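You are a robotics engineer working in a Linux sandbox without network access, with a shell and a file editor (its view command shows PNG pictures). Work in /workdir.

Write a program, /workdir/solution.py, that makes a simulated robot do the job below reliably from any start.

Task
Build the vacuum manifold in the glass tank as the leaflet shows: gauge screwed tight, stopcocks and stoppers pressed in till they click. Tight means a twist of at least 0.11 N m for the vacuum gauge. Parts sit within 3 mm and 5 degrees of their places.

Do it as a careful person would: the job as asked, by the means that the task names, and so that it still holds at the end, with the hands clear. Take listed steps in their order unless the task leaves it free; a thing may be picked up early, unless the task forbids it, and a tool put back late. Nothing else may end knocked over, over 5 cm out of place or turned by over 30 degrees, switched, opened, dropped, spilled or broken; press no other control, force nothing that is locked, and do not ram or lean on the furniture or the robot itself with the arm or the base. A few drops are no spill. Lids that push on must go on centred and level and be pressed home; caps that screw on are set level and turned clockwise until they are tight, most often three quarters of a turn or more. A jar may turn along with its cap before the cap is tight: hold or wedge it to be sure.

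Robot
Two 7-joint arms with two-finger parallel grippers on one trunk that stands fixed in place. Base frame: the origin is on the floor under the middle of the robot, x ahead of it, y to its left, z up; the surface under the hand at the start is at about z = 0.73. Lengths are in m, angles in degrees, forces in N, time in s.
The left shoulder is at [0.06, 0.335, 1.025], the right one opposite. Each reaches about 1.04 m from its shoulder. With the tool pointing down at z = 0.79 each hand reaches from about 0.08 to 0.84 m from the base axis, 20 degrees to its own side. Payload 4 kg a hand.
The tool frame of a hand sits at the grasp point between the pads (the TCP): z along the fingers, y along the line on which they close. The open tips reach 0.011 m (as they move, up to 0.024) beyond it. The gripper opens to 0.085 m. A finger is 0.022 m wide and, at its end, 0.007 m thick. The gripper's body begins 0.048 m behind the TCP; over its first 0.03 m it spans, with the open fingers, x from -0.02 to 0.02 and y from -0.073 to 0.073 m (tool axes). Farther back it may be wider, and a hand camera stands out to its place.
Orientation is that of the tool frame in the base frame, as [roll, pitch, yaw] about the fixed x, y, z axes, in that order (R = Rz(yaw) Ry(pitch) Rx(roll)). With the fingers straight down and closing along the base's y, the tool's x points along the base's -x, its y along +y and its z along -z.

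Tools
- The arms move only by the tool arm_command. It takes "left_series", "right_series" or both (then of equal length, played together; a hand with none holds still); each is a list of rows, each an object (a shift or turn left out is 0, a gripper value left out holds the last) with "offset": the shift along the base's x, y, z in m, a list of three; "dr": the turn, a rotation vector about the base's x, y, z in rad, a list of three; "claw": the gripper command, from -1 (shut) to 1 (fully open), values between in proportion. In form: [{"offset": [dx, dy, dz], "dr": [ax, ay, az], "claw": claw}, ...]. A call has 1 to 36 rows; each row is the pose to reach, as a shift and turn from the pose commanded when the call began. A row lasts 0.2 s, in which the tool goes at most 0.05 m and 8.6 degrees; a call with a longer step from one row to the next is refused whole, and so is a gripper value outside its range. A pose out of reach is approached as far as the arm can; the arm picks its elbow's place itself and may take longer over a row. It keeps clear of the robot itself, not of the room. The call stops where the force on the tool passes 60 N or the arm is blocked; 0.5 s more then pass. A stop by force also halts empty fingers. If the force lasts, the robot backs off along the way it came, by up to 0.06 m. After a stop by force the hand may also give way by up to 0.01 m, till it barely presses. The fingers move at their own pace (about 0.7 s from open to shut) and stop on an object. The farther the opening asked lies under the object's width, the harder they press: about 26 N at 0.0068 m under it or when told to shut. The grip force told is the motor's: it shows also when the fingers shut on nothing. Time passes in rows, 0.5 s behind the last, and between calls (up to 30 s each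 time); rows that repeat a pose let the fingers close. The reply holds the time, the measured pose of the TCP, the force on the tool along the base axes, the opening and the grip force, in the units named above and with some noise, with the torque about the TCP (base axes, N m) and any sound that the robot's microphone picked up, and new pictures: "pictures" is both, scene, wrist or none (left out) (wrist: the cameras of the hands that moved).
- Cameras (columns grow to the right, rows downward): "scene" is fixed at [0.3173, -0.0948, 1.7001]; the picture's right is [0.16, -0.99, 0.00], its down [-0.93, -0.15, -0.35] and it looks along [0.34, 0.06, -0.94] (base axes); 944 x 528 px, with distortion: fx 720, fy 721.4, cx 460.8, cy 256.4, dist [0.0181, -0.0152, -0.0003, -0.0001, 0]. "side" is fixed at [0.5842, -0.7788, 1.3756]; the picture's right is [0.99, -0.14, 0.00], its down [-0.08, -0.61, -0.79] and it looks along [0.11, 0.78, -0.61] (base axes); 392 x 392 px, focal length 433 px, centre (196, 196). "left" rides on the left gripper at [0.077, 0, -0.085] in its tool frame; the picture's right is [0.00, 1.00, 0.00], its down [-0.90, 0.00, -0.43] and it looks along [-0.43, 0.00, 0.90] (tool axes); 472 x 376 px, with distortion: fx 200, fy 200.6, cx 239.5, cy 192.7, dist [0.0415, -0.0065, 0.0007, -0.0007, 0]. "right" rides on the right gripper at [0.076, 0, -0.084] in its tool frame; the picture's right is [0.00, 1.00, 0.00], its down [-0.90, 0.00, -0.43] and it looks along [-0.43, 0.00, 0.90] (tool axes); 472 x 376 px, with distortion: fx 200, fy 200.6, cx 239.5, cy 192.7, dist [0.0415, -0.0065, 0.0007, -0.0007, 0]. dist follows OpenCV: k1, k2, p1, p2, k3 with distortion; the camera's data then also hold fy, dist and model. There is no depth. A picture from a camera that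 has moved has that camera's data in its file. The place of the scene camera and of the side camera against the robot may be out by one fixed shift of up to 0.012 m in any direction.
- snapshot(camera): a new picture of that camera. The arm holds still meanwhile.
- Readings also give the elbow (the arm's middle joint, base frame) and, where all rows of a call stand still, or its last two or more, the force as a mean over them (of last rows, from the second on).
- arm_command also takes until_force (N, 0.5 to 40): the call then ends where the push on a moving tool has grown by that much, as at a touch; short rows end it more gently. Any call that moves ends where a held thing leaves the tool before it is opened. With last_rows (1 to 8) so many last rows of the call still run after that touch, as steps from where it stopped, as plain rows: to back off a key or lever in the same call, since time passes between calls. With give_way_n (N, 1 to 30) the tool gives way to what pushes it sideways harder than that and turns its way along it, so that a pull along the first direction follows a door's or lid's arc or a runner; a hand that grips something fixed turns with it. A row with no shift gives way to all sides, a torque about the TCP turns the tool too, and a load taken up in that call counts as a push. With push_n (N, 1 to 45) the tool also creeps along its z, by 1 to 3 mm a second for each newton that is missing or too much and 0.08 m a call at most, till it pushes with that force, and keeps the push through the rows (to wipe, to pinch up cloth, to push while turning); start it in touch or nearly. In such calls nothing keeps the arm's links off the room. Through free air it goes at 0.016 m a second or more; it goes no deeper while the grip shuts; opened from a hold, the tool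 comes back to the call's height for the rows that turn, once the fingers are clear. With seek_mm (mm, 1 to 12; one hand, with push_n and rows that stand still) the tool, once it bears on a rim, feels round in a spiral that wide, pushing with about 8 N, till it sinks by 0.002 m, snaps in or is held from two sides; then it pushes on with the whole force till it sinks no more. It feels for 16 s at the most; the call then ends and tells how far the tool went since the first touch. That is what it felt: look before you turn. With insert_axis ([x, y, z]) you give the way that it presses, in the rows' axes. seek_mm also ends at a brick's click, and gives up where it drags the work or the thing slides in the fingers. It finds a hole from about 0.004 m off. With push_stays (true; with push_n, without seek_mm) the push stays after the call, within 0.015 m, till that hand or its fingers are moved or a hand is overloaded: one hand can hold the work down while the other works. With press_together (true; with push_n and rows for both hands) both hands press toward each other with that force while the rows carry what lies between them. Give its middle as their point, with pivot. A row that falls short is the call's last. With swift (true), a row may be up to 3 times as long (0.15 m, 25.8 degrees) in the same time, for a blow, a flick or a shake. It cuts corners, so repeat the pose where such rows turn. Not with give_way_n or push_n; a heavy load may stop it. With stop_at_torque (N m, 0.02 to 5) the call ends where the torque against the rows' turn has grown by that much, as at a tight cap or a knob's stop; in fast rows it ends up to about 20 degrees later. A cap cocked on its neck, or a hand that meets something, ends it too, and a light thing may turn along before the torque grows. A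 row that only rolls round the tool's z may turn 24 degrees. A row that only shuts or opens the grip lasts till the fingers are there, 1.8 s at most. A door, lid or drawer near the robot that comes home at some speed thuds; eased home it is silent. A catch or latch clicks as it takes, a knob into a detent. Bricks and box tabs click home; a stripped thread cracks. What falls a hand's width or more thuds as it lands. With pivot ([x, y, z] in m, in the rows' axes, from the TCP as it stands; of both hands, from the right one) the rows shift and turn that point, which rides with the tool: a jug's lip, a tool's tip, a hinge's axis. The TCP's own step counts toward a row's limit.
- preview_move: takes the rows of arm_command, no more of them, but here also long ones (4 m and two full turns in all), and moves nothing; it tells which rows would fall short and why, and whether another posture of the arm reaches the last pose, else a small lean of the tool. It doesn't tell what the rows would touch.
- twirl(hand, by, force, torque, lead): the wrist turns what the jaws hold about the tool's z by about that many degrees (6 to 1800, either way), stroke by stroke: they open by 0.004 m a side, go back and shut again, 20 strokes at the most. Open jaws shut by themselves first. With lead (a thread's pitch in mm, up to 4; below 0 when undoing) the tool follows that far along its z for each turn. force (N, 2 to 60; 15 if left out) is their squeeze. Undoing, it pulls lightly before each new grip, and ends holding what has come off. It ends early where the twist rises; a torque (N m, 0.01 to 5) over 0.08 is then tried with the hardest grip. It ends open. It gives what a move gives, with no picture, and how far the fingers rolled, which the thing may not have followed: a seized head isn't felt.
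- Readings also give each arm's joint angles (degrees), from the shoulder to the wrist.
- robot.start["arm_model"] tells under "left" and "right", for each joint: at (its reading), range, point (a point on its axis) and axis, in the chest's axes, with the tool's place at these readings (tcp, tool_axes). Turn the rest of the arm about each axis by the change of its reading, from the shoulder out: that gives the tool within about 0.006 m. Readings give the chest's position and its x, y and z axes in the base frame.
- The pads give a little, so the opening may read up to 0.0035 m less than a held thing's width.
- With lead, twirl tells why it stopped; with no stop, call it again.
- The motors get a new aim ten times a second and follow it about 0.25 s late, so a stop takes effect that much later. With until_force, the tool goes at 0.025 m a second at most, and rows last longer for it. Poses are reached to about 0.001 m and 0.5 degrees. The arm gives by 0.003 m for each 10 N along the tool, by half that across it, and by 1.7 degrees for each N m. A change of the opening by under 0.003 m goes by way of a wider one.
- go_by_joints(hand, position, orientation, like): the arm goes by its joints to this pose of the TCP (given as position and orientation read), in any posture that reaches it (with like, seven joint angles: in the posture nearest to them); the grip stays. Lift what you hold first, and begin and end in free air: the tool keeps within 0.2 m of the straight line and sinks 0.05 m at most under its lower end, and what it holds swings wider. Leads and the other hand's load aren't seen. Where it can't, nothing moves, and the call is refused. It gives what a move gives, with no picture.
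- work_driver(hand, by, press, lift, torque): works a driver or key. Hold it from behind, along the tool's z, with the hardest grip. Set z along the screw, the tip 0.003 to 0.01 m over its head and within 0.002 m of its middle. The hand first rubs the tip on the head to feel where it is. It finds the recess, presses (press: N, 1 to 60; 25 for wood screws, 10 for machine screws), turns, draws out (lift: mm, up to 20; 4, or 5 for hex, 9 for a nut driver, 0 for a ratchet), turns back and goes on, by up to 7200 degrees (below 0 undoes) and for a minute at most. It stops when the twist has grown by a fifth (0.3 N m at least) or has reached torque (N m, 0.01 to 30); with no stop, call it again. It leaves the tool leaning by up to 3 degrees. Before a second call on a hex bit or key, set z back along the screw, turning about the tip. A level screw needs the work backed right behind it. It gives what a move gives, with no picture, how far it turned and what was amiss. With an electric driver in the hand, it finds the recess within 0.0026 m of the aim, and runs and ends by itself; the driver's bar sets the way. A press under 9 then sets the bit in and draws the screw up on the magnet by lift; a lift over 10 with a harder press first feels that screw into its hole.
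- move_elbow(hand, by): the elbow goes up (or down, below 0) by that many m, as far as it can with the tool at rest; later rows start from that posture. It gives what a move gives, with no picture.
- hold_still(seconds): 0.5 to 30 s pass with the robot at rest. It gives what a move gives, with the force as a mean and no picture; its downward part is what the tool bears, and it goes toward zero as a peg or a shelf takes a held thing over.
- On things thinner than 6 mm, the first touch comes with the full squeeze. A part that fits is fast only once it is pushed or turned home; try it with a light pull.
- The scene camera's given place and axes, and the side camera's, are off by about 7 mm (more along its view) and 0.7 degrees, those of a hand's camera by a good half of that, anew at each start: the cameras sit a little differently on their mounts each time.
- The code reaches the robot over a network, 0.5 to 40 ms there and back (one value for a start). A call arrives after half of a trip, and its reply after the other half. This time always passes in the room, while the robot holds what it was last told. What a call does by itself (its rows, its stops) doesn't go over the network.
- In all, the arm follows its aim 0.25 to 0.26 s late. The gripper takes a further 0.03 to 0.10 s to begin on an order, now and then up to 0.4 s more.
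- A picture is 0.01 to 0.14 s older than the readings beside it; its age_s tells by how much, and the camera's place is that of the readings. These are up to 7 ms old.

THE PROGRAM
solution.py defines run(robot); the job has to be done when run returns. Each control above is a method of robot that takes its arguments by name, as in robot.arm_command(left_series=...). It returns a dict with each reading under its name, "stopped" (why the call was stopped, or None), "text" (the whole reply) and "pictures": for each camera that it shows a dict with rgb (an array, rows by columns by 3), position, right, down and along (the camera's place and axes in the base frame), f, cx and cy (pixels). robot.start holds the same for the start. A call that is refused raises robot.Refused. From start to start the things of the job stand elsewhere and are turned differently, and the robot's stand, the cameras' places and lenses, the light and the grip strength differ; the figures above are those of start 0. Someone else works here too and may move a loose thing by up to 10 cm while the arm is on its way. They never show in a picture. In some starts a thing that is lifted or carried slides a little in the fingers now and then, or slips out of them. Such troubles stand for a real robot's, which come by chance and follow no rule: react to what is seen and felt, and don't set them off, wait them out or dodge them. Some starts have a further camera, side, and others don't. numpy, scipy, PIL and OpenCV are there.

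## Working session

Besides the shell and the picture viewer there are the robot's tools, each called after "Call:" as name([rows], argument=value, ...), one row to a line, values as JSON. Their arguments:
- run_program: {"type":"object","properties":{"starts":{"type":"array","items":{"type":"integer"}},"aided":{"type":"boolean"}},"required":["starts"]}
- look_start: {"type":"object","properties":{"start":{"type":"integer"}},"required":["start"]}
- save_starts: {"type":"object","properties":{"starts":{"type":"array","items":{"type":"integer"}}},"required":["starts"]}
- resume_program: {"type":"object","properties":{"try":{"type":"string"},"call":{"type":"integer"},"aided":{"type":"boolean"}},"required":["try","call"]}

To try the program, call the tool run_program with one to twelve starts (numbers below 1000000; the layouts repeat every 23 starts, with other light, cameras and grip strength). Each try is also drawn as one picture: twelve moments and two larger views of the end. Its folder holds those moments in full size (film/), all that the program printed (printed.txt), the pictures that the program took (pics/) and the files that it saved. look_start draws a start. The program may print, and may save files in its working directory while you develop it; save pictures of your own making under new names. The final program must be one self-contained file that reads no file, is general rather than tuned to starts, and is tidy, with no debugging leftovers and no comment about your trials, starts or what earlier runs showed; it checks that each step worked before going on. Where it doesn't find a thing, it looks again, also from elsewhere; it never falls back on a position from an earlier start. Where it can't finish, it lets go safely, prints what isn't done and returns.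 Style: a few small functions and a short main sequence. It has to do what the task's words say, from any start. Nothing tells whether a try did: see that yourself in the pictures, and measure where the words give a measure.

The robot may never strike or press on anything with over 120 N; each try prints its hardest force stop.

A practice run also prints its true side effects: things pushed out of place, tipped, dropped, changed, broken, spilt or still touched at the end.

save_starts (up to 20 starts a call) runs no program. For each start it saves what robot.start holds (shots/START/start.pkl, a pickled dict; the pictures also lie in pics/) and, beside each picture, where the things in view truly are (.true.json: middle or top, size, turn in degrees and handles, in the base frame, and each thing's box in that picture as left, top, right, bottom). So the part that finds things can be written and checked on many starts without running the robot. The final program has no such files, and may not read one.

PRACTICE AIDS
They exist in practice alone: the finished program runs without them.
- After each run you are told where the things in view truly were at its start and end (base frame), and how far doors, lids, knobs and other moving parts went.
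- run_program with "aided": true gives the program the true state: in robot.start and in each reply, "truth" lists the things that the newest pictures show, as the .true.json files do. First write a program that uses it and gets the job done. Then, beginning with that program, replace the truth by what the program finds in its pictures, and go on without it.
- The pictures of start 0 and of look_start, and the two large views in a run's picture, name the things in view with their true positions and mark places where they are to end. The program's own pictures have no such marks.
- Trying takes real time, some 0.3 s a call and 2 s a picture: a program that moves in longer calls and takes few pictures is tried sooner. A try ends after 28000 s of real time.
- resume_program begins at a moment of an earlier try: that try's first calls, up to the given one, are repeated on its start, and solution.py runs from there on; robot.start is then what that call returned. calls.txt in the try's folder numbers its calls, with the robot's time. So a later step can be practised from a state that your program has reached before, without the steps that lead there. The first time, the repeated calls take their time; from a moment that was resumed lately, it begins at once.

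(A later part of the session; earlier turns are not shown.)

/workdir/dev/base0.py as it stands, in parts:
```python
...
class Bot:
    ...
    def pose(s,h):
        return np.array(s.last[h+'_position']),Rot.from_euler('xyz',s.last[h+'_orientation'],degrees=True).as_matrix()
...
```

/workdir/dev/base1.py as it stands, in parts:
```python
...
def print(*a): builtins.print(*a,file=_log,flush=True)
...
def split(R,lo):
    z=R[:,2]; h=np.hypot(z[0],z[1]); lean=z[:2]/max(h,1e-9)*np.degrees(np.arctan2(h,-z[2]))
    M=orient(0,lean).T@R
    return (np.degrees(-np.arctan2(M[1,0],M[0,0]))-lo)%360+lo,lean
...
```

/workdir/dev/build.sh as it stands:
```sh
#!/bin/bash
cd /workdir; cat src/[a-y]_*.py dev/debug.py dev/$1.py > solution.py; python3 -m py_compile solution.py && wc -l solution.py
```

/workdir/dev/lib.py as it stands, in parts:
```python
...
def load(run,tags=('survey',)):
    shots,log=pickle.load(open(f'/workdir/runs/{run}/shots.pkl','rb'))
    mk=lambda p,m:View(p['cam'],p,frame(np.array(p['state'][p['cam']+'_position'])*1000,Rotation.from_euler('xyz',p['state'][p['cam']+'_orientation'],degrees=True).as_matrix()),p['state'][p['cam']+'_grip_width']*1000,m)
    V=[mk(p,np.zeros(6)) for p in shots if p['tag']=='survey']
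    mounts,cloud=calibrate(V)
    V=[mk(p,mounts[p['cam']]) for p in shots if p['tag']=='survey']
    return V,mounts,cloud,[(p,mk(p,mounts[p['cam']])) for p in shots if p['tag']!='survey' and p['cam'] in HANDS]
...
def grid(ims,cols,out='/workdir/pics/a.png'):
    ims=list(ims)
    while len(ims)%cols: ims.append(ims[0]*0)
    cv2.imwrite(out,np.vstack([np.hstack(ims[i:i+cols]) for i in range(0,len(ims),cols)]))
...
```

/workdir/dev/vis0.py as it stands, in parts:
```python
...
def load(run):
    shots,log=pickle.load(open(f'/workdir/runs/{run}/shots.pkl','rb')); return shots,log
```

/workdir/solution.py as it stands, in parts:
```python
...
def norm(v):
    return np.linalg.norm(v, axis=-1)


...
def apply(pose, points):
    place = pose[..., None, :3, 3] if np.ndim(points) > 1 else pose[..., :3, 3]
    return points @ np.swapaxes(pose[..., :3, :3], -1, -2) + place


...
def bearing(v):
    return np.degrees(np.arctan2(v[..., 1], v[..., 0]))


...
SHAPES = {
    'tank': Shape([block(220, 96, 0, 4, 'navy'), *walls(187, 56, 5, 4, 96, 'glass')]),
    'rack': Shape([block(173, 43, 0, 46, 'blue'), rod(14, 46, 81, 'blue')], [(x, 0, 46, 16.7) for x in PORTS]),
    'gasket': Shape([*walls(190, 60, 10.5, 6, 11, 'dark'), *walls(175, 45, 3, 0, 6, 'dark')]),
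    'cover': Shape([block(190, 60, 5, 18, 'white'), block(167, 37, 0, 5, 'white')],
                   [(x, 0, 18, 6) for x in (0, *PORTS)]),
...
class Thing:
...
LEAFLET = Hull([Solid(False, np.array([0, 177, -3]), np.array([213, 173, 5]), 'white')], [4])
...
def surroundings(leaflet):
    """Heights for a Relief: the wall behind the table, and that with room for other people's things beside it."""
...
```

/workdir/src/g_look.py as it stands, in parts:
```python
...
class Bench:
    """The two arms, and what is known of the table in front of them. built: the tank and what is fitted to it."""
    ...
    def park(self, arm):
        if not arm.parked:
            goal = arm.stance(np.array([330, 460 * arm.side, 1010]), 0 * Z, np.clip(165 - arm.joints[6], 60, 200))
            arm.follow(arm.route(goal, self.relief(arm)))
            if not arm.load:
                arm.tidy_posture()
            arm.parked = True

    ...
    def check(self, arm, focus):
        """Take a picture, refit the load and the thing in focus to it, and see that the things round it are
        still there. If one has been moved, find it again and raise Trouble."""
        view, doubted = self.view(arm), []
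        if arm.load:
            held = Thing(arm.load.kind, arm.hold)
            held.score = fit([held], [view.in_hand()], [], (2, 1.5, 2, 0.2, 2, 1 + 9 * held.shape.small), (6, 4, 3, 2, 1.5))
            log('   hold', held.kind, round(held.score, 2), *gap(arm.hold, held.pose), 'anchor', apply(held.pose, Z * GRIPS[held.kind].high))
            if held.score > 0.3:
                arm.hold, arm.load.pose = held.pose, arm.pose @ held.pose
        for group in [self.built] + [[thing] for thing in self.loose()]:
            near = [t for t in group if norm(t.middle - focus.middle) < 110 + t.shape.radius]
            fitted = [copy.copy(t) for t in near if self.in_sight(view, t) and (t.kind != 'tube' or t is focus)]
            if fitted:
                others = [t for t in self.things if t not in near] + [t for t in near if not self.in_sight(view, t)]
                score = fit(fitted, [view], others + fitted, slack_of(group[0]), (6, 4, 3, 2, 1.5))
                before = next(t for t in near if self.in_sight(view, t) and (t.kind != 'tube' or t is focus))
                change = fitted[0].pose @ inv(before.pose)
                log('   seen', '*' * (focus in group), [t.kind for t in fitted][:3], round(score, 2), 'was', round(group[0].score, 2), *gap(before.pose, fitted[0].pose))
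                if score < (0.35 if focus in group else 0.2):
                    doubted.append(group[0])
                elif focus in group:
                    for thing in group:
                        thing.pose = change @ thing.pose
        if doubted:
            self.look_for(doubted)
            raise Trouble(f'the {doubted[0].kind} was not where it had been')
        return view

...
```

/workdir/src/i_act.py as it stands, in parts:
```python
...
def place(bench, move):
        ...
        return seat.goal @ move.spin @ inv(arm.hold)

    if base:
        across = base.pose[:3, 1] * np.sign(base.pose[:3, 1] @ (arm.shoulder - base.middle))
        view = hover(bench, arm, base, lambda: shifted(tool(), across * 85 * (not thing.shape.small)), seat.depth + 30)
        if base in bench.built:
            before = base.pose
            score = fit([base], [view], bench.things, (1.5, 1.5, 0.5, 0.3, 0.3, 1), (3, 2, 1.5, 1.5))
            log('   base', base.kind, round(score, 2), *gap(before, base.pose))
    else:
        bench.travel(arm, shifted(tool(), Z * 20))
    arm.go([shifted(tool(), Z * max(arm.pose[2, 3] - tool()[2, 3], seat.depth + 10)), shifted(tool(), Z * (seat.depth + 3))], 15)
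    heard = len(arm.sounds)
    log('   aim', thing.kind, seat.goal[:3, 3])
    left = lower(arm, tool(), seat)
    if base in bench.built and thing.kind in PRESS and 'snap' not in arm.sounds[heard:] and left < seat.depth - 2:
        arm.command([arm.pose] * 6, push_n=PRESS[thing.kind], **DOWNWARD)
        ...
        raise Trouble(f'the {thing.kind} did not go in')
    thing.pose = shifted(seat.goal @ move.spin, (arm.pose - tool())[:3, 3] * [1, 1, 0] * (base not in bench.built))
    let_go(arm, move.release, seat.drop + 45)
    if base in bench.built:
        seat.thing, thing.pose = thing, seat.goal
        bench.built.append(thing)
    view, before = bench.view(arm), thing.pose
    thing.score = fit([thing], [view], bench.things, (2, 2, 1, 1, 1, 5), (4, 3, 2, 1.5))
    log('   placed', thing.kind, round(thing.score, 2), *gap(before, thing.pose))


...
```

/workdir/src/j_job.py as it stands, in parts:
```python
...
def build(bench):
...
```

```bash
cd /workdir; cat > dev/debug.py <<'E'

# ---- development only
import pickle, time, builtins, traceback, io
np.set_printoptions(precision=1, suppress=True, linewidth=200)
_log = open('log.txt', 'w'); _shots = []; _calls = [0]; _t0 = time.time(); _now = [0]; _truth = []
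def log(*a): builtins.print(f'[{_calls[0]} {_now[0]:.0f}]', *a, file=_log, flush=True)
_NAME = {'manifold tank': 'tank', 'collecting rack': 'rack', 'tank gasket': 'gasket', 'manifold cover': 'cover', 'collecting tube': 'tube', 'vacuum gauge': 'gauge', 'stopcock': 'stopcock', 'cartridge stopper': 'stopper'}
def tdiff(thing):
    """truth minus estimate"""
    same = [t for t in _truth if _NAME.get(t['name'], t['name'].split()[0]) == thing.kind]
    mid = apply(thing.pose, thing.shape.middle - Y * 2.7 * (thing.kind == 'stopcock'))
    if not same: return ''
    t = min(same, key=lambda t: norm(np.array(t['centre']) * 1000 - mid)); d = np.array(t['centre']) * 1000 - mid
    per = {'stopcock': 360, 'tank': 360}.get(thing.kind, 0 if thing.shape.small else 180)
    if norm(d) > 30: return 'T?'
    return f"T{d} tilt {t['tilt']}" + (f" dyaw {(t['yaw'] - bearing(thing.pose[:3, 0]) + per / 2) % per - per / 2:.1f}" if per else '')
class Spy:
    def __init__(s, robot): s.r = robot; s.start = robot.start; s.Refused = robot.Refused; s.last = dict(robot.start)
    def __getattr__(s, name):
        if name.startswith('__'): raise AttributeError(name)
        def call(**kw):
            try: r = getattr(s.r, name)(**kw)
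            except s.Refused as e: log('REFUSED', name, e); raise
            s.last.update(r); _calls[0] += 1; _now[0] = r.get('time_s', _now[0])
            ex = [l for l in r['text'].split('\n') if l and not any(l.startswith(k) for k in ('left_', 'right_', 'time_s', 'chest', 'left joints', 'right joints'))]
            if name == 'snapshot':
                h = kw['camera']; p = dict(r['pictures'][h]); p['rgb'] = cv2.imencode('.png', p['rgb'])[1]; _truth[:] = r.get('truth') or []
                _shots.append(dict(p, cam=h, call=_calls[0], state={k: v for k, v in s.last.items() if k not in ('pictures', 'text', 'arm_model')})); log('  snap', len(_shots) - 1, h)
            elif name == 'preview_move':
                if 'every row is in reach' not in r['text']: log('  preview', ' '.join(ex)[:300])
            else:
                h = kw.get('hand') or ('left' if 'left_series' in kw else 'right' if 'right_series' in kw else s.__dict__.get('h', 'left')); rows = kw.get(h + '_series', []); s.h = h
                log('  ', h[0], name[:3], len(rows), *[f'{k}={v}' for k, v in kw.items() if 'series' not in k and k not in ('insert_axis', 'position', 'orientation', 'like', 'hand')], 'p', np.array(r[h + '_position']) * 1000, 'w', round(r[h + '_grip_width'] * 1000, 1),
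                    'F', r[h + '_ft_force'], 'Mz', r[h + '_wrist_torque'][2], *(['q', np.int_(r[h + '_joint angles']), 'el', round(r[h + '_elbow'][2], 2)] if len(rows) > 8 else []), *[e[:60] if e.startswith('stopped in') and 'changed by' in e else e[:250] for e in ex])
            return r
        return call
def save(extra=None): pickle.dump((_shots, extra), open('shots.pkl', 'wb'))
class _P(pickle.Pickler):
    def persistent_id(s, o):
        if isinstance(o, type) and globals().get(o.__name__) is o and o.__module__ == Thing.__module__: return ('class', o.__name__)
        if isinstance(o, Spy): return ('robot', 0)
        if o is LEAFLET: return ('class', 'LEAFLET')
        if isinstance(o, Shape): return ('shape', next(k for k in SHAPES if SHAPES[k] is o))
def dump(obj, name):
    import gzip
    with gzip.open(name, 'wb', 1) as f: _P(f).dump(obj)
def undump(name, robot):
    import gzip
    class U(pickle.Unpickler):
        def persistent_load(s, p): return globals()[p[1]] if p[0] == 'class' else robot if p[0] == 'robot' else SHAPES[p[1]]
    return U(gzip.open(name)).load()
def checkpoint(bench, seats):
    b = copy.copy(bench); b.views = []; b.wall = b.beside = None; b.arms = [copy.copy(a) for a in bench.arms]
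    for a in b.arms:
        a.camera = copy.copy(a.camera); a.camera.rgb = a.camera.smooth = a.camera.classes = None
    dump((b, seats, _calls[0]), f'ck_{_calls[0]}.gz'); log('CHECKPOINT', _calls[0])
def restore(name, robot):
    b, seats, _calls[0] = undump(name, robot); b.wall, b.beside = surroundings(b.things[0]); return b, seats
E
cat > dev/m2.py <<'E'
RESUME = None
_fill = fill
def fill(bench, seat, seats):
    if not seat.thing: checkpoint(bench, seats)
    _fill(bench, seat, seats)
def run(robot):
    spy = Spy(robot)
    try:
        if RESUME:
            b, seats = restore(RESUME, spy)
            for seat in seats:
                if not seat.thing: fill(b, seat, seats)
        else:
            b = Bench(spy); build(b)
        for a in b.arms: b.park(a)
    except Exception: log(traceback.format_exc()); print('EXC', traceback.format_exc()[-200:])
    print('real', round(time.time() - _t0)); save()
E
sed -i "s/log('   seen', '\*' \* (focus in group), \[t.kind for t in fitted\]\[:3\], round(score, 2), 'was', round(group\[0\].score, 2), \*gap(before.pose, fitted\[0\].pose))/log('   seen', '*' * (focus in group), [t.kind for t in fitted][:3], round(score, 2), 'was', round(group[0].score, 2), *gap(before.pose, fitted[0].pose), tdiff(fitted[0]))/; s/'anchor', apply(held.pose, Z \* GRIPS\[held.kind\].high))/'anchor', apply(held.pose, Z * GRIPS[held.kind].high), tdiff(Thing(held.kind, arm.pose @ held.pose)))/" src/g_look.py
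sed -i "s/log('   placed', thing.kind, round(thing.score, 2), \*gap(before, thing.pose))/log('   placed', thing.kind, round(thing.score, 2), *gap(before, thing.pose), tdiff(thing))/; s/log('   base', base.kind, round(score, 2), \*gap(before, base.pose))/log('   base', base.kind, round(score, 2), *gap(before, base.pose), tdiff(base))/" src/i_act.py
cp solution.py dev/old_survey_solution.py; bash dev/build.sh m2
```

```text
1594 solution.py
```

Call:
run_program(starts=[6], aided=true)

```text
start 6: the program ran to its end; ended at 194 s after 115 calls; force stops 0; side effects: vm rack is still touched; picture: runs/022_start6/film.png
truly, at the start (base frame, m): manifold tank middle [0.655, 0.027, 0.778], turned -90.0 degrees; collecting rack middle [0.513, 0.238, 0.77], turned 176.0 degrees; tank gasket middle [0.482, 0.08, 0.735], turned -108.0 degrees; manifold cover middle [0.473, -0.267, 0.739], turned 104.0 degrees; collecting tube middle [0.654, 0.312, 0.771], turned -92.0 degrees; orange cartridge middle [0.766, 0.202, 0.765], turned -5.0 degrees; collecting tube middle [0.653, 0.276, 0.771], turned -92.0 degrees; green cartridge middle [0.549, 0.333, 0.765], turned -126.0 degrees; collecting tube middle [0.652, 0.24, 0.771], turned -92.0 degrees; purple cartridge middle [0.761, 0.126, 0.765], turned -153.0 degrees; collecting tube middle [0.65, 0.204, 0.771], turned -92.0 degrees; yellow cartridge middle [0.754, -0.038, 0.765], turned -92.0 degrees; vacuum gauge middle [0.75, -0.138, 0.75], turned 75.0 degrees; stopcock middle [0.572, -0.059, 0.746], turned -8.0 degrees; cartridge stopper middle [0.487, -0.132, 0.739], turned 58.0 degrees; stopcock middle [0.647, -0.285, 0.746], turned -26.0 degrees
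truly, at the end (base frame, m): manifold tank middle [0.655, 0.027, 0.778], turned -90.0 degrees; collecting rack middle [0.653, 0.025, 0.874], turned -90.0 degrees; tank gasket middle [0.482, 0.08, 0.735], turned -108.0 degrees; manifold cover middle [0.473, -0.267, 0.739], turned 104.0 degrees; collecting tube middle [0.654, 0.312, 0.771], turned -92.0 degrees; orange cartridge middle [0.766, 0.202, 0.765], turned -5.0 degrees; collecting tube middle [0.653, 0.276, 0.771], turned -92.0 degrees; green cartridge middle [0.549, 0.333, 0.765], turned -126.0 degrees; collecting tube middle [0.652, 0.24, 0.771], turned -92.0 degrees; purple cartridge middle [0.761, 0.126, 0.765], turned -153.0 degrees; collecting tube middle [0.65, 0.204, 0.771], turned -92.0 degrees; yellow cartridge middle [0.754, -0.038, 0.765], turned -92.0 degrees; vacuum gauge middle [0.75, -0.138, 0.75], turned 75.0 degrees; stopcock middle [0.572, -0.059, 0.746], turned -8.0 degrees; cartridge stopper middle [0.487, -0.132, 0.739], turned 58.0 degrees; stopcock middle [0.647, -0.285, 0.746], turned -26.0 degrees
EXC l
    carry(bench, thing, move)
    ~~~~~^^^^^^^^^^^^^^^^^^^^
  File "solution.py", line 1467, in carry
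    raise Trouble(f'the {thing.kind} did not go in')
<run_path>.Trouble: the rack did not go in

real 163
```

```bash
cd /workdir; grep -n "" runs/022_start6/log.txt | sed -n '55,200p' | cut -c1-230; tail -3 runs/022_start6/calls.txt
```

```text
55:[57 67]    hem stopper [ 581.3 -220.1  739.6] 0.0 0.0
56:[57 67]    hem stopcock [ 647.7 -283.4  746.7] 0.5 0.5
57:[57 67]    hem stopper [ 811.2 -241.1  739.4] 7.5 3.6
58:[57 67]    hem orange [765.8 201.8 765.4] 1.1 1.1
59:[57 67]    hem purple [761.1 125.5 765.1] 1.3 1.3
60:[57 67]    hem green [548.9 332.8 765.3] 0.0 0.0
61:[57 67]    hem stopcock [ 773.4 -241.5  746.7] 2.1 2.1
62:[57 67]    hem yellow [753.7 -39.  765.2] 1.6 2.1
63:[57 67]    hem gauge [ 749.4 -138.4  750.3] 1.0 1.0
64:[57 67] CHECKPOINT 57
65:[58 93]    r arm 11 p [ 329.6 -460.2 1009.6] w 85.2 F [0.2, 0.0, 0.0] Mz 0.0 q [  7   1  34 112   0  66 -17] el 1.45
66:[59 93]   preview left hand would fall short: row 32, 33, 34, 35, 36 (row 32: joint 7 at its end (1 is at the shoulder); short by 0.002 m and 32.0 degrees; another posture of the arm reaches the last pose)
67:[60 93] MOVE rack [512.6 237.  771.2] 0 left 1.1 lean 0 open 36 36 to seat
68:[61 98]    l arm 19 p [512.8 238.1 848.2] w 36.2 F [-0.3, -0.3, -0.5] Mz -0.02 q [ 16  33   7 100  -5  46  88] el 1.37
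69:[62 98]   snap 19 left
70:[62 98]    seen * ['rack'] 0.77 was 0.75 [ 0.7  0.2 -0.1] [ 0.  0. -0.] T[-0.3  0.8 -1.2] tilt 0 dyaw 0.4
71:[62 98]    seen  ['tube stand'] 0.63 was 0.68 [ 0.6  0.1 -0. ] [0.  0.  0.1] 
72:[62 98]    seen  ['green'] 0.82 was 0.68 [ 0.3 -0.1 -0. ] [ 0.  -0.  -1.1] T[-0.2  0.3 -0.3] tilt 0
73:[63 98]    l arm 2 p [512.  236.2 838.7] w 36.2 F [0.3, 0.8, 0.6] Mz 0.0
74:[64 100]    l arm 2 p [514.1 238.1 837.8] w 36.2 F [-0.4, 0.3, 0.9] Mz -0.01
75:[65 100]    l arm 2 p [513.3 236.8 836.8] w 36.2 F [-0.6, 0.6, -0.4] Mz -0.01
76:[66 102]    l arm 6 until_force=4 p [514.1 237.3 821.2] w 36.2 F [-0.3, -0.4, 1.1] Mz -0.02
77:[67 103]    l arm 2 p [514.3 237.3 819.3] w 36.2 F [0.1, 0.0, 0.5] Mz -0.01
78:[68 104]    l arm 2 p [512.6 237.2 818.8] w 36.2 F [0.5, 0.4, 0.2] Mz 0.02
79:[69 105]    l arm 2 p [512.7 237.6 819. ] w 36.2 F [0.0, 0.2, -0.3] Mz 0.02
80:[70 106]    l arm 1 p [512.8 237.6 818.9] w 13.7 F [-0.9, -0.2, -0.4] Mz 0.03
81:[71 107]    l arm 3 p [512.9 236.7 839.3] w 13.7 F [0.5, 0.3, -1.0] Mz -0.03
82:[72 111]    l arm 15 p [568.9  28.6 941.8] w 13.7 F [0.3, 0.2, -1.0] Mz 0.03 q [ 44  44  29  62 -20  77 -17] el 1.32
83:[73 111]   snap 20 left
84:[73 111]    hold rack 0.73 [-1.   0.5 -0.6] [-0.  -1.5  0.1] anchor [1.6 0.5 6.7] T[-0.3  0.7 -1.7] tilt 0 dyaw 0.1
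85:[73 111]    seen * ['tank'] 0.88 was 0.86 [ 1.  -0.   0.2] [ 0.  -0.   0.1] T[-0.4  0.2 -1.2] tilt 0 dyaw -0.1
86:[73 111]    seen  ['stopcock'] 0.93 was 0.86 [ 0.1  0.1 -0. ] [ 0.   0.  -8.6] T[ 0.   0.2 -0.7] tilt 0 dyaw 7.6
87:[73 111]    seen  ['stopper'] 0.75 was 0.83 [0.5 0.4 0. ] [-0.  0. -0.] T?
88:[73 111]    base tank 0.88 [-0.   0.1  0.4] [ 0. -0. -0.] T[-0.4  0.1 -1.6] tilt 0 dyaw -0.1
89:[74 113]    l arm 9 p [652.4  26.8 919.9] w 13.7 F [0.4, 0.0, 0.1] Mz 0.02 q [ 36  55  28  42 -22  83 -17] el 1.26
90:[74 113]    aim rack [655.4  26.9 735.6]
91:[75 114]    l arm 2 p [653.4  27.  918.8] w 13.7 F [0.2, 0.5, -0.6] Mz 0.0
92:[76 116]    l arm 9 until_force=2.5 p [654.9  27.4 911.7] w 13.7 F [-2.0, 0.2, -0.5] Mz -0.04 q [ 35  57  27  41 -22  84 -17] el 1.25
93:[77 121]    l arm 18 until_force=2.5 p [653.9  27.4 831.1] w 13.7 F [-0.8, 0.4, 0.4] Mz -0.02 q [ 37  60  27  50 -24  72 -15] el 1.23 stopped in row 18 (left hand): the force on the tool changed
94:[78 122]    l arm 9 until_force=2.5 p [654.   27.4 831.1] w 13.7 F [0.7, 0.2, 1.3] Mz 0.0 q [ 37  60  27  50 -24  72 -15] el 1.23 stopped in row 4 (left hand): the force on the tool changed 
95:[79 124]    l arm 6 push_n=4 p [654.2  27.4 831. ] w 13.7 F [-0.1, 0.1, 2.4] Mz -0.03
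96:[79 124]    left 7.8 off [0.7 0. ] []
97:[80 128]    l arm 17 p [654.1  27.5 923.8] w 13.7 F [0.6, 0.6, -1.1] Mz 0.01 q [ 36  56  28  41 -22  84 -18] el 1.25
98:[80 128] TROUBLE the rack did not go in
99:[81 129]    l arm 4 p [568.   26.6 945.5] w 13.7 F [-0.3, 1.0, -0.9] Mz 0.03
100:[82 129]   snap 21 left
101:[82 129]    hold rack 0.69 [-1.8 -0.   0.2] [-0.  -1.3 -0.1] anchor [1.6 0.4 6.9] T[-0.8 -0.1 -1.2] tilt 0 dyaw -0.2
102:[82 129]    seen * ['tank'] 0.69 was 0.86 [-0.3 -0.   0. ] [-0.   0.  -0.1] T[-0.1  0.1 -1.6] tilt 0 dyaw 0.0
103:[82 129]    seen  ['stopcock'] 0.84 was 0.86 [ 0.1  0.1 -0. ] [  0.    0.  -10.6] T[ 0.1  0.1 -0.7] tilt 0 dyaw 9.6
104:[82 129]    seen  ['stopper'] 0.83 was 0.83 [ 0.2  0.2 -0. ] [ 0.  0. -0.] T?
105:[82 129]    base tank 0.69 [-0.   0.   0.1] [-0.  0. -0.] T[-0.1  0.1 -1.7] tilt 0 dyaw 0.0
106:[83 131]    l arm 9 p [654.8  28.5 917. ] w 13.7 F [0.2, 0.8, -0.7] Mz -0.05 q [ 36  55  27  44 -21  81 -17] el 1.26
107:[83 131]    aim rack [655.1  26.9 735.7]
108:[84 132]    l arm 2 p [652.6  27.8 919. ] w 13.7 F [-0.4, 0.2, -0.7] Mz -0.01
109:[85 133]    l arm 2 p [652.4  26.6 917.8] w 13.7 F [0.4, -0.3, -1.1] Mz 0.03
110:[86 134]    l arm 2 p [653.5  27.6 918.5] w 13.7 F [-0.4, 0.1, -0.5] Mz 0.0
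111:[87 135]    l arm 2 p [653.6  26.7 919.3] w 13.7 F [0.2, 0.3, -0.4] Mz -0.03
112:[88 137]    l arm 9 until_force=2.5 p [652.9  27.4 910.8] w 13.7 F [-0.2, 0.3, -1.0] Mz 0.0 q [ 37  55  27  45 -21  80 -17] el 1.26
113:[89 142]    l arm 18 until_force=2.5 p [653.7  27.5 831.2] w 13.7 F [0.6, 0.3, 0.6] Mz -0.01 q [ 37  59  27  52 -23  70 -15] el 1.24 stopped in row 18 (left hand): the force on the tool changed
114:[90 143]    l arm 9 until_force=2.5 p [653.6  27.6 831.2] w 13.7 F [0.1, -0.3, 0.4] Mz -0.01 q [ 37  59  27  52 -23  69 -15] el 1.24 stopped in row 3 (left hand): the force on the tool changed 
115:[91 144]    l arm 6 push_n=4 p [654.8  27.1 831.2] w 13.7 F [-0.9, -1.1, 3.3] Mz -0.01
116:[91 144]    left 7.7 off [ 1.7 -0.2] []
117:[92 148]    l arm 17 p [654.3  27.8 921.7] w 13.7 F [0.6, 0.1, -0.8] Mz -0.01 q [ 36  55  27  44 -21  81 -17] el 1.26
118:[92 148] TROUBLE the rack did not go in
119:[93 150]    l arm 4 p [569.   28.3 949.3] w 13.7 F [0.9, 1.1, -0.1] Mz -0.01
120:[94 150]   snap 22 left
121:[94 150]    hold rack 0.78 [-0.7 -0.1 -0.4] [ 0.  -1.5 -0.2] anchor [3.  0.3 6.6] T[-1.3  0.  -1.4] tilt 1 dyaw -0.2
122:[94 150]    seen * ['tank'] 0.81 was 0.86 [0.2 0.1 0. ] [-0. -0.  0.] T[-0.3  0.1 -1.8] tilt 0 dyaw 0.0
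123:[94 150]    seen  ['stopcock'] 0.47 was 0.86 [-4.4 -0.6  0. ] [-0.  -0.   2.2] T[ 4.   1.  -0.8] tilt 0 dyaw -3.3
124:[94 150]    seen  ['stopper'] 0.69 was 0.83 [ 0.4  0.2 -0. ] [ 0.  0. -0.] T?
125:[94 150]    base tank 0.81 [-0.  -0.   0.1] [-0. -0. -0.] T[-0.3  0.1 -1.9] tilt 0 dyaw 0.0
126:[95 152]    l arm 9 p [650.9  26.4 915.5] w 13.7 F [1.2, -0.1, -0.3] Mz 0.02 q [ 37  53  27  48 -21  77 -17] el 1.27
127:[95 152]    aim rack [655.3  26.9 735.9]
128:[96 153]    l arm 2 p [650.9  27.4 918.1] w 13.7 F [-0.4, 0.8, -0.5] Mz -0.01
129:[97 154]    l arm 2 p [652.   27.5 917.7] w 13.7 F [0.4, 0.6, -0.5] Mz 0.03
130:[98 157]    l arm 8 until_force=2.5 p [652.   27.7 913.7] w 13.7 F [-0.3, -0.1, 1.0] Mz -0.01 stopped in row 8 (left hand): the force on the tool changed 
131:[99 174]    l arm 3 push_n=5 seek_mm=4 p [657.2  27.  911.7] w 13.7 F [-1.5, 1.8, 4.3] Mz -0.03 the left tool went since the first touch: [0.0052, -0.0005, -0.002]
132:[100 175]    l arm 18 until_force=2.5 p [656.4  26.4 911.6] w 13.7 F [-1.2, 0.9, 1.3] Mz 0.0 q [ 37  54  26  47 -20  77 -17] el 1.27 stopped in row 2 (left hand): the force on the tool changed 
133:[101 176]    l arm 26 until_force=2.5 p [657.   26.3 911.7] w 13.7 F [-0.5, 0.2, 1.3] Mz 0.03 q [ 37  54  26  47 -19  77 -17] el 1.27 stopped in row 3 (left hand): the force on the tool changed 
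134:[102 178]    l arm 6 push_n=4 p [656.9  26.3 911.7] w 13.7 F [0.0, 2.7, 2.9] Mz -0.02
135:[102 178]    left 88.5 off [ 5.1 -1. ] []
136:[103 179]    l arm 4 p [656.4  24.8 923. ] w 13.7 F [0.1, 0.0, -0.7] Mz -0.02
137:[103 179] TROUBLE the rack did not go in
138:[104 180]    l arm 4 p [568.2  28.4 947.1] w 13.7 F [0.2, -0.1, -0.9] Mz 0.01
139:[105 180]   snap 23 left
140:[105 180]    hold rack 0.66 [ 6.7 -0.4 -0.3] [ 0.1  4.4 -2.3] anchor [ 3.4 -0.1  6.1] T[-0.2  0.5 -0.9] tilt 12 dyaw -0.2
141:[105 180]    seen * ['tank'] 0.96 was 0.86 [-0.2 -0.2 -0. ] [-0.   0.   0.1] T[-0.1  0.2 -1.8] tilt 0 dyaw -0.1
142:[105 180]    base tank 0.96 [ 0. -0. -0.] [-0.  0. -0.] T[-0.1  0.2 -1.8] tilt 0 dyaw -0.1
143:[106 183]    l arm 9 p [650.1  26.8 917.4] w 13.7 F [0.5, -0.6, -1.1] Mz -0.01 q [ 34  57  23  39 -19  86 -17] el 1.25
144:[106 183]    aim rack [655.1  26.7 735.8]
145:[107 184]    l arm 2 p [653.   27.6 917.9] w 13.7 F [-0.1, -0.1, -0.3] Mz 0.01
146:[108 185]    l arm 2 p [650.9  26.  916.8] w 13.7 F [0.1, 0.4, -1.2] Mz 0.0
147:[109 186]    l arm 2 p [651.9  27.9 918. ] w 13.7 F [0.4, -0.1, -1.2] Mz -0.01
148:[110 187]    l arm 2 p [652.   27.  918.8] w 13.7 F [0.4, -0.1, 0.4] Mz 0.01
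149:[111 189]    l arm 9 until_force=2.5 p [651.   25.8 911.7] w 13.7 F [0.1, 0.9, -0.4] Mz -0.05 q [ 34  57  23  40 -19  85 -16] el 1.25 stopped in row 9 (left hand): the force on the tool changed 
150:[112 190]    l arm 18 until_force=2.5 p [650.9  25.8 911.7] w 13.7 F [0.8, -0.1, 0.4] Mz -0.01 q [ 34  57  23  40 -19  85 -16] el 1.25 stopped in row 2 (left hand): the force on the tool changed 
151:[113 191]    l arm 26 until_force=2.5 p [650.1  25.7 911.5] w 13.7 F [0.8, -0.5, 0.0] Mz -0.02 q [ 34  57  23  40 -19  84 -16] el 1.25 stopped in row 4 (left hand): the force on the tool changed 
152:[114 193]    l arm 6 push_n=4 p [650.   25.7 911.4] w 13.7 F [-1.2, 0.0, 2.9] Mz -0.03
153:[114 193]    left 88.5 off [-1.7 -1.2] []
154:[115 194]    l arm 4 p [650.   24.8 922.3] w 13.7 F [1.0, 0.3, -0.8] Mz 0.01
155:[115 194] TROUBLE the rack did not go in
156:[115 194] Traceback (most recent call last):
157:  File "solution.py", line 1591, in run
158:    b = Bench(spy); build(b)
159:                    ~~~~~^^^
160:  File "solution.py", line 1519, in build
161:    fill(bench, seat, seats)
162:    ~~~~^^^^^^^^^^^^^^^^^^^^
163:  File "solution.py", line 1582, in fill
164:    _fill(bench, seat, seats)
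165:    ~~~~~^^^^^^^^^^^^^^^^^^^^
166:  File "solution.py", line 1507, in fill
167:    carry(bench, thing, move)
168:    ~~~~~^^^^^^^^^^^^^^^^^^^^
169:  File "solution.py", line 1467, in carry
170:    raise Trouble(f'the {thing.kind} did not go in')
171:<run_path>.Trouble: the rack did not go in
172:
113 191.1 s arm_command
114 192.8 s arm_command
115 194.2 s arm_command
```

```bash
cd /workdir/dev; cat > v.py <<'E'
from lib import *
run=sys.argv[1]; shots,_=pickle.load(open(glob.glob(f'/workdir/runs/{run}*/shots.pkl')[0],'rb'))
s=float(os.environ.get('S',1.3)); ims=[]
for i in map(int,sys.argv[2:]):
    p=shots[i]; im=cv2.imdecode(p['rgb'],1)[...,::-1].copy(); h=p['cam']
    print(i,h,p['state'].get(h+'_position'),p['state'].get(h+'_orientation'))
    if 'BOX' in os.environ:
        x0,y0,x1,y1=map(int,os.environ['BOX'].split(',')); im=im[y0:y1,x0:x1]
    im=cv2.resize(im,None,fx=s,fy=s,interpolation=cv2.INTER_CUBIC); cv2.putText(im,str(i),(5,20),0,0.7,(0,0,255),2); ims.append(im)
grid(ims,int(os.environ.get('C',2)))
E
python3 v.py 022 19 20 21 23
```

```text
19 left [0.5128, 0.2381, 0.8482] [-179.9, 0.1, -94.3]
20 left [0.5689, 0.0286, 0.9418] [-179.8, 0.1, 0.0]
21 left [0.568, 0.0266, 0.9455] [179.9, -1.5, 0.2]
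23 left [0.5682, 0.0284, 0.9471] [-179.9, -4.4, -0.3]
```

View /workdir/pics/a.png

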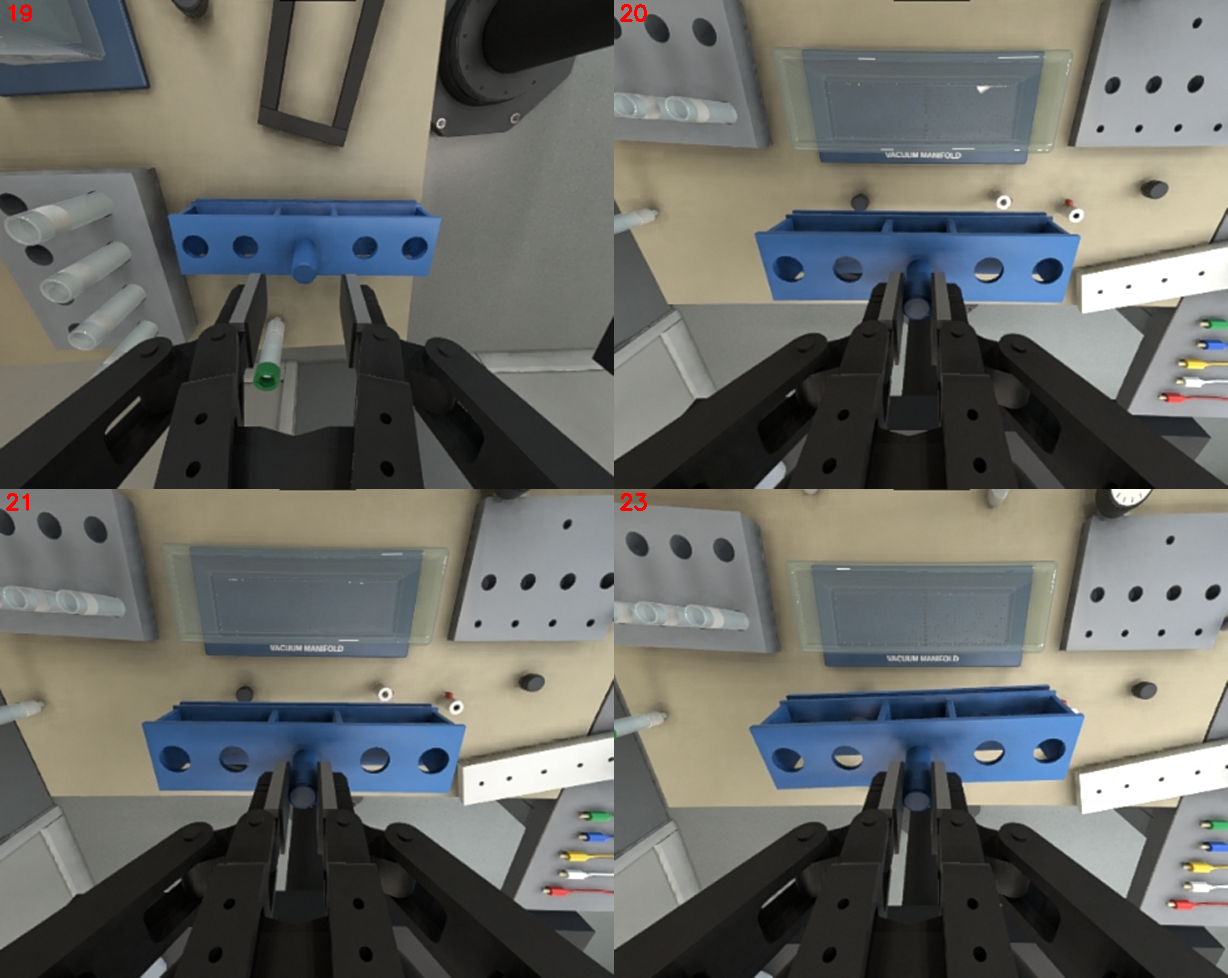

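```bash
cd /workdir; grep -l "rack" runs/0{0,1}*/log.txt runs/0{0,1}*/printed.txt 2>/dev/null; grep -h "T collecting\|T tank gasket\|T manifold cover" runs/01*/log.txt | head -40 | cut -c1-160
```

```text
runs/008_start6/log.txt
runs/003_start6/printed.txt
runs/004_start6/printed.txt
   T manifold cover [0.656, 0.026, 0.835] 90.0 0 [0.826, 0.844] 
   T manifold cover [0.656, 0.026, 0.835] 90.0 0 [0.826, 0.844] 
   T manifold cover [0.655, 0.026, 0.835] 89.0 0 [0.826, 0.844] 
   T tank gasket [0.655, 0.027, 0.825] -90.0 0 [0.82, 0.831] 
   T manifold cover [0.655, 0.026, 0.835] 89.0 0 [0.826, 0.844] 
   T tank gasket [0.655, 0.027, 0.825] -90.0 0 [0.82, 0.831] 
   T manifold cover [0.655, 0.026, 0.835] 89.0 0 [0.826, 0.844] 
   T manifold cover [0.656, 0.027, 0.835] 90.0 0 [0.826, 0.844] 
   T manifold cover [0.656, 0.027, 0.835] 90.0 0 [0.826, 0.844] 
   T manifold cover [0.656, 0.027, 0.835] 90.0 0 [0.826, 0.844] 
   T manifold cover [0.655, 0.028, 0.835] 89.0 0 [0.826, 0.844] 
   T manifold cover [0.656, 0.028, 0.835] 90.0 0 [0.826, 0.844] 
   T manifold cover [0.656, 0.029, 0.835] 90.0 0 [0.826, 0.844] 
   T manifold cover [0.655, 0.028, 0.835] 90.0 0 [0.826, 0.844] 
   T manifold cover [0.656, 0.028, 0.835] 90.0 0 [0.826, 0.844] 
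   T manifold cover [0.656, 0.028, 0.835] 90.0 0 [0.826, 0.844] 
   T manifold cover [0.656, 0.028, 0.835] 90.0 0 [0.826, 0.844] 
   T manifold cover [0.656, 0.028, 0.835] 90.0 0 [0.826, 0.844] 
```

```bash
cd /workdir; grep -v "^left n\|^right n" runs/008_start6/log.txt | head -70 | cut -c1-220; python3 - <<'E'
import pickle,numpy as np
s,_=pickle.load(open('/workdir/runs/022_start6/shots.pkl','rb'))
for i in (19,20,21):
    print([ (t['name'],t['centre'],t['foot_top_z'],t['size']) for t in s[i]['state']['truth'] if 'rack' in t['name'] or 'manifold tank' in t['name']])
E
```

```text
   fine 2 [-0.5  -0.6   0.31] [-0.18  0.31 -0.1 ]
width 0.0 26.6 [0.5134, 0.2381, 0.8196] [0.3, 0.6, -0.8]
weight [-0.18, 0.34, 0.77] 0.0
   T manifold tank [0.655, 0.027, 0.778] -90.0 0 [0.73, 0.826] 
   T collecting rack [0.504, 0.298, 0.77] 174.0 0 [0.73, 0.811] 
   T tank gasket [0.482, 0.08, 0.735] -108.0 0 [0.73, 0.741] 
   fine 1 [ 0.1 -0.2  0. ] [-0.  -0.   0.1]
  t 24.7 p [0.6557, 0.0273, 0.8722] [-180.0, -0.1, -179.9] F [-0.1, -0.9, 0.2] M [0.03, 0.0, -0.03] w 0.0 
  t 28.2 p [0.6567, 0.0275, 0.8118] [-180.0, 0.0, -179.9] F [-0.4, -0.9, -0.2] M [0.02, 0.0, 0.0] w 0.0 
   T manifold tank [0.655, 0.027, 0.778] -90.0 0 [0.73, 0.826] 
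   T collecting rack [0.504, 0.298, 0.77] 174.0 0 [0.73, 0.811] 
   T tank gasket [0.482, 0.08, 0.735] -108.0 0 [0.73, 0.741] 
   T collecting tube [0.654, 0.312, 0.771] -92.0 0 [0.734, 0.809] 
   T collecting tube [0.653, 0.276, 0.771] -92.0 0 [0.734, 0.809] 
   T collecting tube [0.652, 0.24, 0.771] -92.0 0 [0.734, 0.809] 
   T collecting tube [0.65, 0.204, 0.771] -92.0 0 [0.734, 0.809] 
   fine 2 [-0.3   0.5  -1.05] [-0.3 -0.1 -0.1]
width 0.016 33.1 [0.6498, 0.2044, 0.8235] [0.9, -0.5, -0.2]
weight [0.01, -0.36, 0.43] 0.016
   fine 2 [ 0.6  -0.43 -0.3 ] [0. 0. 0.]
  t 57.9 p [0.4311, 0.3054, 0.8548] [180.0, 0.0, -89.9] F [-0.7, 0.2, -0.4] M [0.02, 0.02, 0.02] w 0.016 
  t 60.4 p [0.4311, 0.3052, 0.823] [180.0, 0.0, -90.0] F [-0.9, -0.1, 0.2] M [0.0, 0.03, 0.01] w 0.016 stopped in row 9 (left hand): the force on the tool changed by as much as was asked; the commanded pose now lies on t
   T collecting rack [0.504, 0.298, 0.77] 174.0 0 [0.73, 0.811] 
   T collecting tube [0.654, 0.312, 0.771] -92.0 0 [0.734, 0.809] 
   T collecting tube [0.653, 0.276, 0.771] -92.0 0 [0.734, 0.809] 
   T collecting tube [0.652, 0.24, 0.771] -92.0 0 [0.734, 0.809] 
   T collecting tube [0.431, 0.305, 0.771] -92.0 0 [0.734, 0.809] 
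   fine 2 [ 0.4   0.   -0.25] [-0.2  0.  -0.1]
width 0.0159 32.5 [0.6519, 0.2404, 0.8232] [0.0, -0.6, -0.3]
weight [-0.07, 0.14, 0.48] 0.0159
   fine 2 [ 0.38  0.12 -0.5 ] [ 0.4 -0.3 -0. ]
  t 87.9 p [0.4642, 0.3015, 0.8539] [-179.7, 0.4, -90.0] F [0.8, 0.2, -0.1] M [0.01, -0.02, 0.02] w 0.0159 
  t 90.4 p [0.4642, 0.3023, 0.8234] [-179.7, 0.4, -90.0] F [0.5, -0.5, 0.5] M [0.02, 0.0, -0.02] w 0.0159 stopped in row 9 (left hand): the force on the tool changed by as much as was asked; the commanded pose now lies o
   T collecting rack [0.505, 0.298, 0.77] 174.0 0 [0.73, 0.811] 
   T collecting tube [0.655, 0.313, 0.771] -92.0 0 [0.734, 0.809] 
   T collecting tube [0.653, 0.277, 0.771] -92.0 0 [0.734, 0.809] 
   T collecting tube [0.465, 0.303, 0.771] -92.0 0 [0.734, 0.809] 
   T collecting tube [0.432, 0.306, 0.771] -93.0 0 [0.734, 0.809] 
   fine 2 [ 0.3   0.4  -0.45] [-0.2 -0.2  0. ]
width 0.0163 32.7 [0.6521, 0.2761, 0.8241] [0.2, 0.1, 0.1]
weight [0.15, 0.06, 0.76] 0.0163
   fine 2 [ 0.82  1.08 -0.3 ] [0.1 0.2 0.3]
  t 118.2 p [0.5451, 0.2937, 0.8554] [179.8, 0.1, -89.8] F [0.8, -0.3, 0.5] M [-0.02, -0.02, 0.02] w 0.0163 
  t 120.5 p [0.5441, 0.2948, 0.8238] [179.7, 0.1, -89.8] F [-1.6, 0.1, 3.0] M [0.02, 0.08, 0.02] w 0.0163 
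   T collecting rack [0.505, 0.299, 0.77] 174.0 0 [0.73, 0.811] 
   T collecting tube [0.654, 0.313, 0.771] -92.0 0 [0.734, 0.809] 
   T collecting tube [0.545, 0.295, 0.771] -92.0 0 [0.734, 0.809] 
   T collecting tube [0.465, 0.304, 0.771] -92.0 0 [0.734, 0.809] 
   T collecting tube [0.432, 0.306, 0.771] -93.0 0 [0.734, 0.809] 
   fine 2 [-0.4   1.   -0.05] [ 0.4 -0.  -0.2]
width 0.0159 32.7 [0.5457, 0.294, 0.8238] [-1.1, 0.3, 2.3]
weight [-0.42, -0.35, 0.62] 0.0159
   fine 2 [-0.4   0.83 -0.9 ] [ 0.  -0.1  0.4]
  t 147.3 p [0.5776, 0.2936, 0.8559] [-179.9, 0.0, -89.6] F [-0.3, -0.1, -0.6] M [0.02, -0.03, 0.01] w 0.0159 
  t 150.1 p [0.5773, 0.2937, 0.8236] [-179.9, 0.0, -89.6] F [0.3, 0.3, -0.2] M [0.02, -0.02, 0.04] w 0.0159 stopped in row 9 (left hand): the force on the tool changed by as much as was asked; the commanded pose now lies
   T collecting rack [0.504, 0.3, 0.77] 175.0 0 [0.73, 0.811] 
   T collecting tube [0.654, 0.313, 0.771] -92.0 0 [0.734, 0.809] 
   T collecting tube [0.577, 0.294, 0.771] -92.0 0 [0.734, 0.809] 
   T collecting tube [0.464, 0.304, 0.771] -91.0 0 [0.734, 0.809] 
   T collecting tube [0.431, 0.306, 0.771] -92.0 0 [0.734, 0.809] 
   fine 2 [-0.2  -0.1  -0.41] [ 0.06 -0.13 -0.3 ]
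width 0.0597 32.5 [0.4828, 0.0805, 0.7533] [0.5, -0.4, 0.5]
weight [-0.12, -0.13, 0.23] 0.0597
   fine 1 [0.2 0.2 1.2] [ 0.2 -0.  -0.2]
  t 176.9 p [0.6546, 0.0276, 0.8445] [-179.6, 0.0, -90.1] F [1.6, 0.1, 0.3] M [-0.01, -0.09, 0.01] w 0.0597 stopped in row 5 (left hand): the force on the tool changed by as much as was asked; the commanded pose now lies
  t 178.6 p [0.6546, 0.0274, 0.8445] [-179.6, 0.1, -90.1] F [-0.2, 1.2, 1.6] M [-0.01, -0.04, 0.0] w 0.0597 stopped in row 5 (left hand): the force on the tool changed by as much as was asked; the commanded pose now lies
   T manifold tank [0.655, 0.027, 0.778] -90.0 0 [0.73, 0.826] 
   T tank gasket [0.654, 0.027, 0.825] -90.0 0 [0.82, 0.831] 
   fine 2 [-0.2  -0.5  -0.21] [-0.32  0.03 -0.4 ]
width 0.0603 32.9 [0.4733, -0.266, 0.7589] [0.0, 1.3, 0.1]
[('manifold tank', [0.655, 0.027, 0.778], [0.73, 0.826], [0.22, 0.096, 0.096]), ('collecting rack', [0.513, 0.238, 0.77], [0.73, 0.811], [0.173, 0.043, 0.081])]
[('manifold tank', [0.655, 0.027, 0.778], [0.73, 0.826], [0.22, 0.096, 0.096]), ('collecting rack', [0.569, 0.029, 0.893], [0.853, 0.934], [0.173, 0.043, 0.081])]
[('manifold tank', [0.655, 0.027, 0.778], [0.73, 0.826], [0.22, 0.096, 0.096]), ('collecting rack', [0.568, 0.026, 0.897], [0.856, 0.938], [0.173, 0.043, 0.081])]
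```

```bash
cd /workdir; grep -h "^right [a-z.0-9 ]* (\|^left [a-z.0-9 ]* (" runs/0{0,1}*/log.txt | cut -c1-330 | head -24
```

```text
right still (0.1 1.3 1.0) (0.1 1.3 1.0) (0.1 1.3 1.0) (0.1 1.3 1.0) (0.1 1.3 1.0) (0.1 1.3 1.0)
right still3 (0.1 1.3 1.0) (0.1 1.3 1.0) (0.1 1.3 1.0) (0.1 1.3 1.0)
right corr (0.9 -1.1 -1.4) (-0.2 0.1 -0.4) (0.5 0.0 0.4) (-0.7 0.2 0.2) (0.4 -1.1 -0.8) (-0.6 -0.1 0.2) (0.5 0.0 -0.6) (0.7 -0.1 0.5)
right corr.5 (0.6 -0.1 0.4) (-0.5 0.9 0.4) (-0.5 0.9 0.4) (0.6 0.0 -0.9) (0.5 -0.1 1.4) (0.7 -0.1 0.3) (0.3 -0.3 -1.0) (0.3 -0.3 -0.9)
right down2 (0.4 0.0 -1.9) (-0.5 -0.1 -4.4) (-0.4 0.1 -5.6) (-0.5 0.0 -7.4) (-0.5 0.2 -9.8) (0.5 -0.1 -10.8)
right updown (-1.0 -0.6 0.0) (-1.6 1.1 -2.2) (-0.9 0.6 -1.6) (-0.4 -0.2 -0.5) (-0.3 0.9 -1.4) (-0.6 0.8 0.0)
right updown corr (0.5 0.6 -0.7) (-0.2 -0.7 1.6) (-0.1 0.0 -0.6) (0.6 -0.3 0.0) (-0.5 -0.8 -1.4) (-0.8 -0.1 0.5) (0.2 0.2 0.7) (0.0 1.3 -0.7)
right down1 (0.1 1.4 -1.6) (0.0 0.4 -1.6) (-0.1 0.0 -2.6) (-0.1 1.3 -3.9) (0.9 0.1 -5.1) (0.9 1.1 -6.5)
right pairs (-0.4 0.2 0.3) (-0.3 0.3 -4.0) (-1.0 -0.7 -0.2) (-0.7 0.5 -3.6) (-0.6 -0.8 -0.8) (0.3 -0.5 -5.1) (-0.1 -1.2 0.8) (-0.3 -0.8 -3.7) (0.4 0.4 0.2) (0.3 1.0 -3.8) (0.4 -1.0 0.5) (-0.5 -0.6 -4.3)
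right dither (0.9 -0.2 0.1) (-0.6 0.5 1.2) (0.0 0.4 -1.3) (0.1 -0.3 -0.3) (0.1 0.0 0.4) (-0.3 -0.1 0.5) (0.7 -0.9 -0.5) (-0.3 0.7 -0.1)
left still (0.9 -3.5 -0.4) (0.9 -3.5 -0.3) (0.9 -3.5 -0.2) (0.9 -3.5 -0.3) (0.9 -3.5 -0.3) (0.9 -3.5 -0.3)
left still3 (0.9 -3.5 -0.3) (0.9 -3.5 -0.3) (0.9 -3.5 -0.3) (0.9 -3.5 -0.3)
left corr (-0.8 0.0 0.2) (0.1 0.0 -0.3) (0.0 1.1 0.0) (-1.1 0.0 0.2) (-0.1 0.0 -0.2) (0.7 0.2 0.8) (-0.6 -0.2 -0.7) (0.6 0.7 0.4)
left corr.5 (-0.5 -0.5 0.6) (0.6 0.8 0.4) (0.1 0.7 0.1) (0.0 -0.3 0.2) (0.0 -0.3 0.3) (0.0 -0.3 0.3) (0.0 0.7 0.0) (0.0 0.6 0.1)
left down2 (0.4 0.4 -2.4) (0.3 -0.6 -3.3) (0.3 0.6 -5.9) (-0.6 0.4 -8.5) (0.5 0.5 -10.2) (0.4 0.4 -12.5)
left updown (-0.2 -0.6 -1.4) (1.1 -0.3 -1.6) (0.1 0.7 -0.8) (-0.2 0.8 -0.7) (-0.7 0.5 -1.1) (-1.4 -0.5 -0.6)
left updown corr (0.9 0.8 0.0) (1.9 -0.1 0.1) (-1.0 0.3 -0.4) (-0.4 -0.9 0.2) (-0.4 0.3 0.1) (0.3 0.6 1.5) (0.6 -1.1 -1.5) (0.0 0.1 0.0)
left down1 (0.0 0.0 -0.5) (0.9 0.9 -2.1) (0.1 0.2 -2.9) (-0.2 1.4 -4.3) (-0.7 1.3 -4.8) (-2.0 1.1 -5.2)
left pairs (1.0 0.5 -1.0) (1.0 0.1 -4.9) (-0.1 -0.8 0.3) (-0.9 0.3 -4.1) (1.2 -0.6 0.3) (1.7 -2.0 -3.3) (0.5 0.4 0.3) (-0.1 0.4 -3.7) (-0.2 -0.3 -0.8) (0.0 0.0 -4.6) (-0.8 1.6 0.6) (-1.1 0.3 -3.9)
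left dither (-0.1 -0.7 0.7) (0.1 1.3 -0.1) (0.4 -1.1 -0.8) (0.2 1.7 -0.1) (-0.9 -0.2 1.3) (0.6 0.6 -1.3) (0.9 -1.7 0.7) (-1.7 0.8 -0.4)
```

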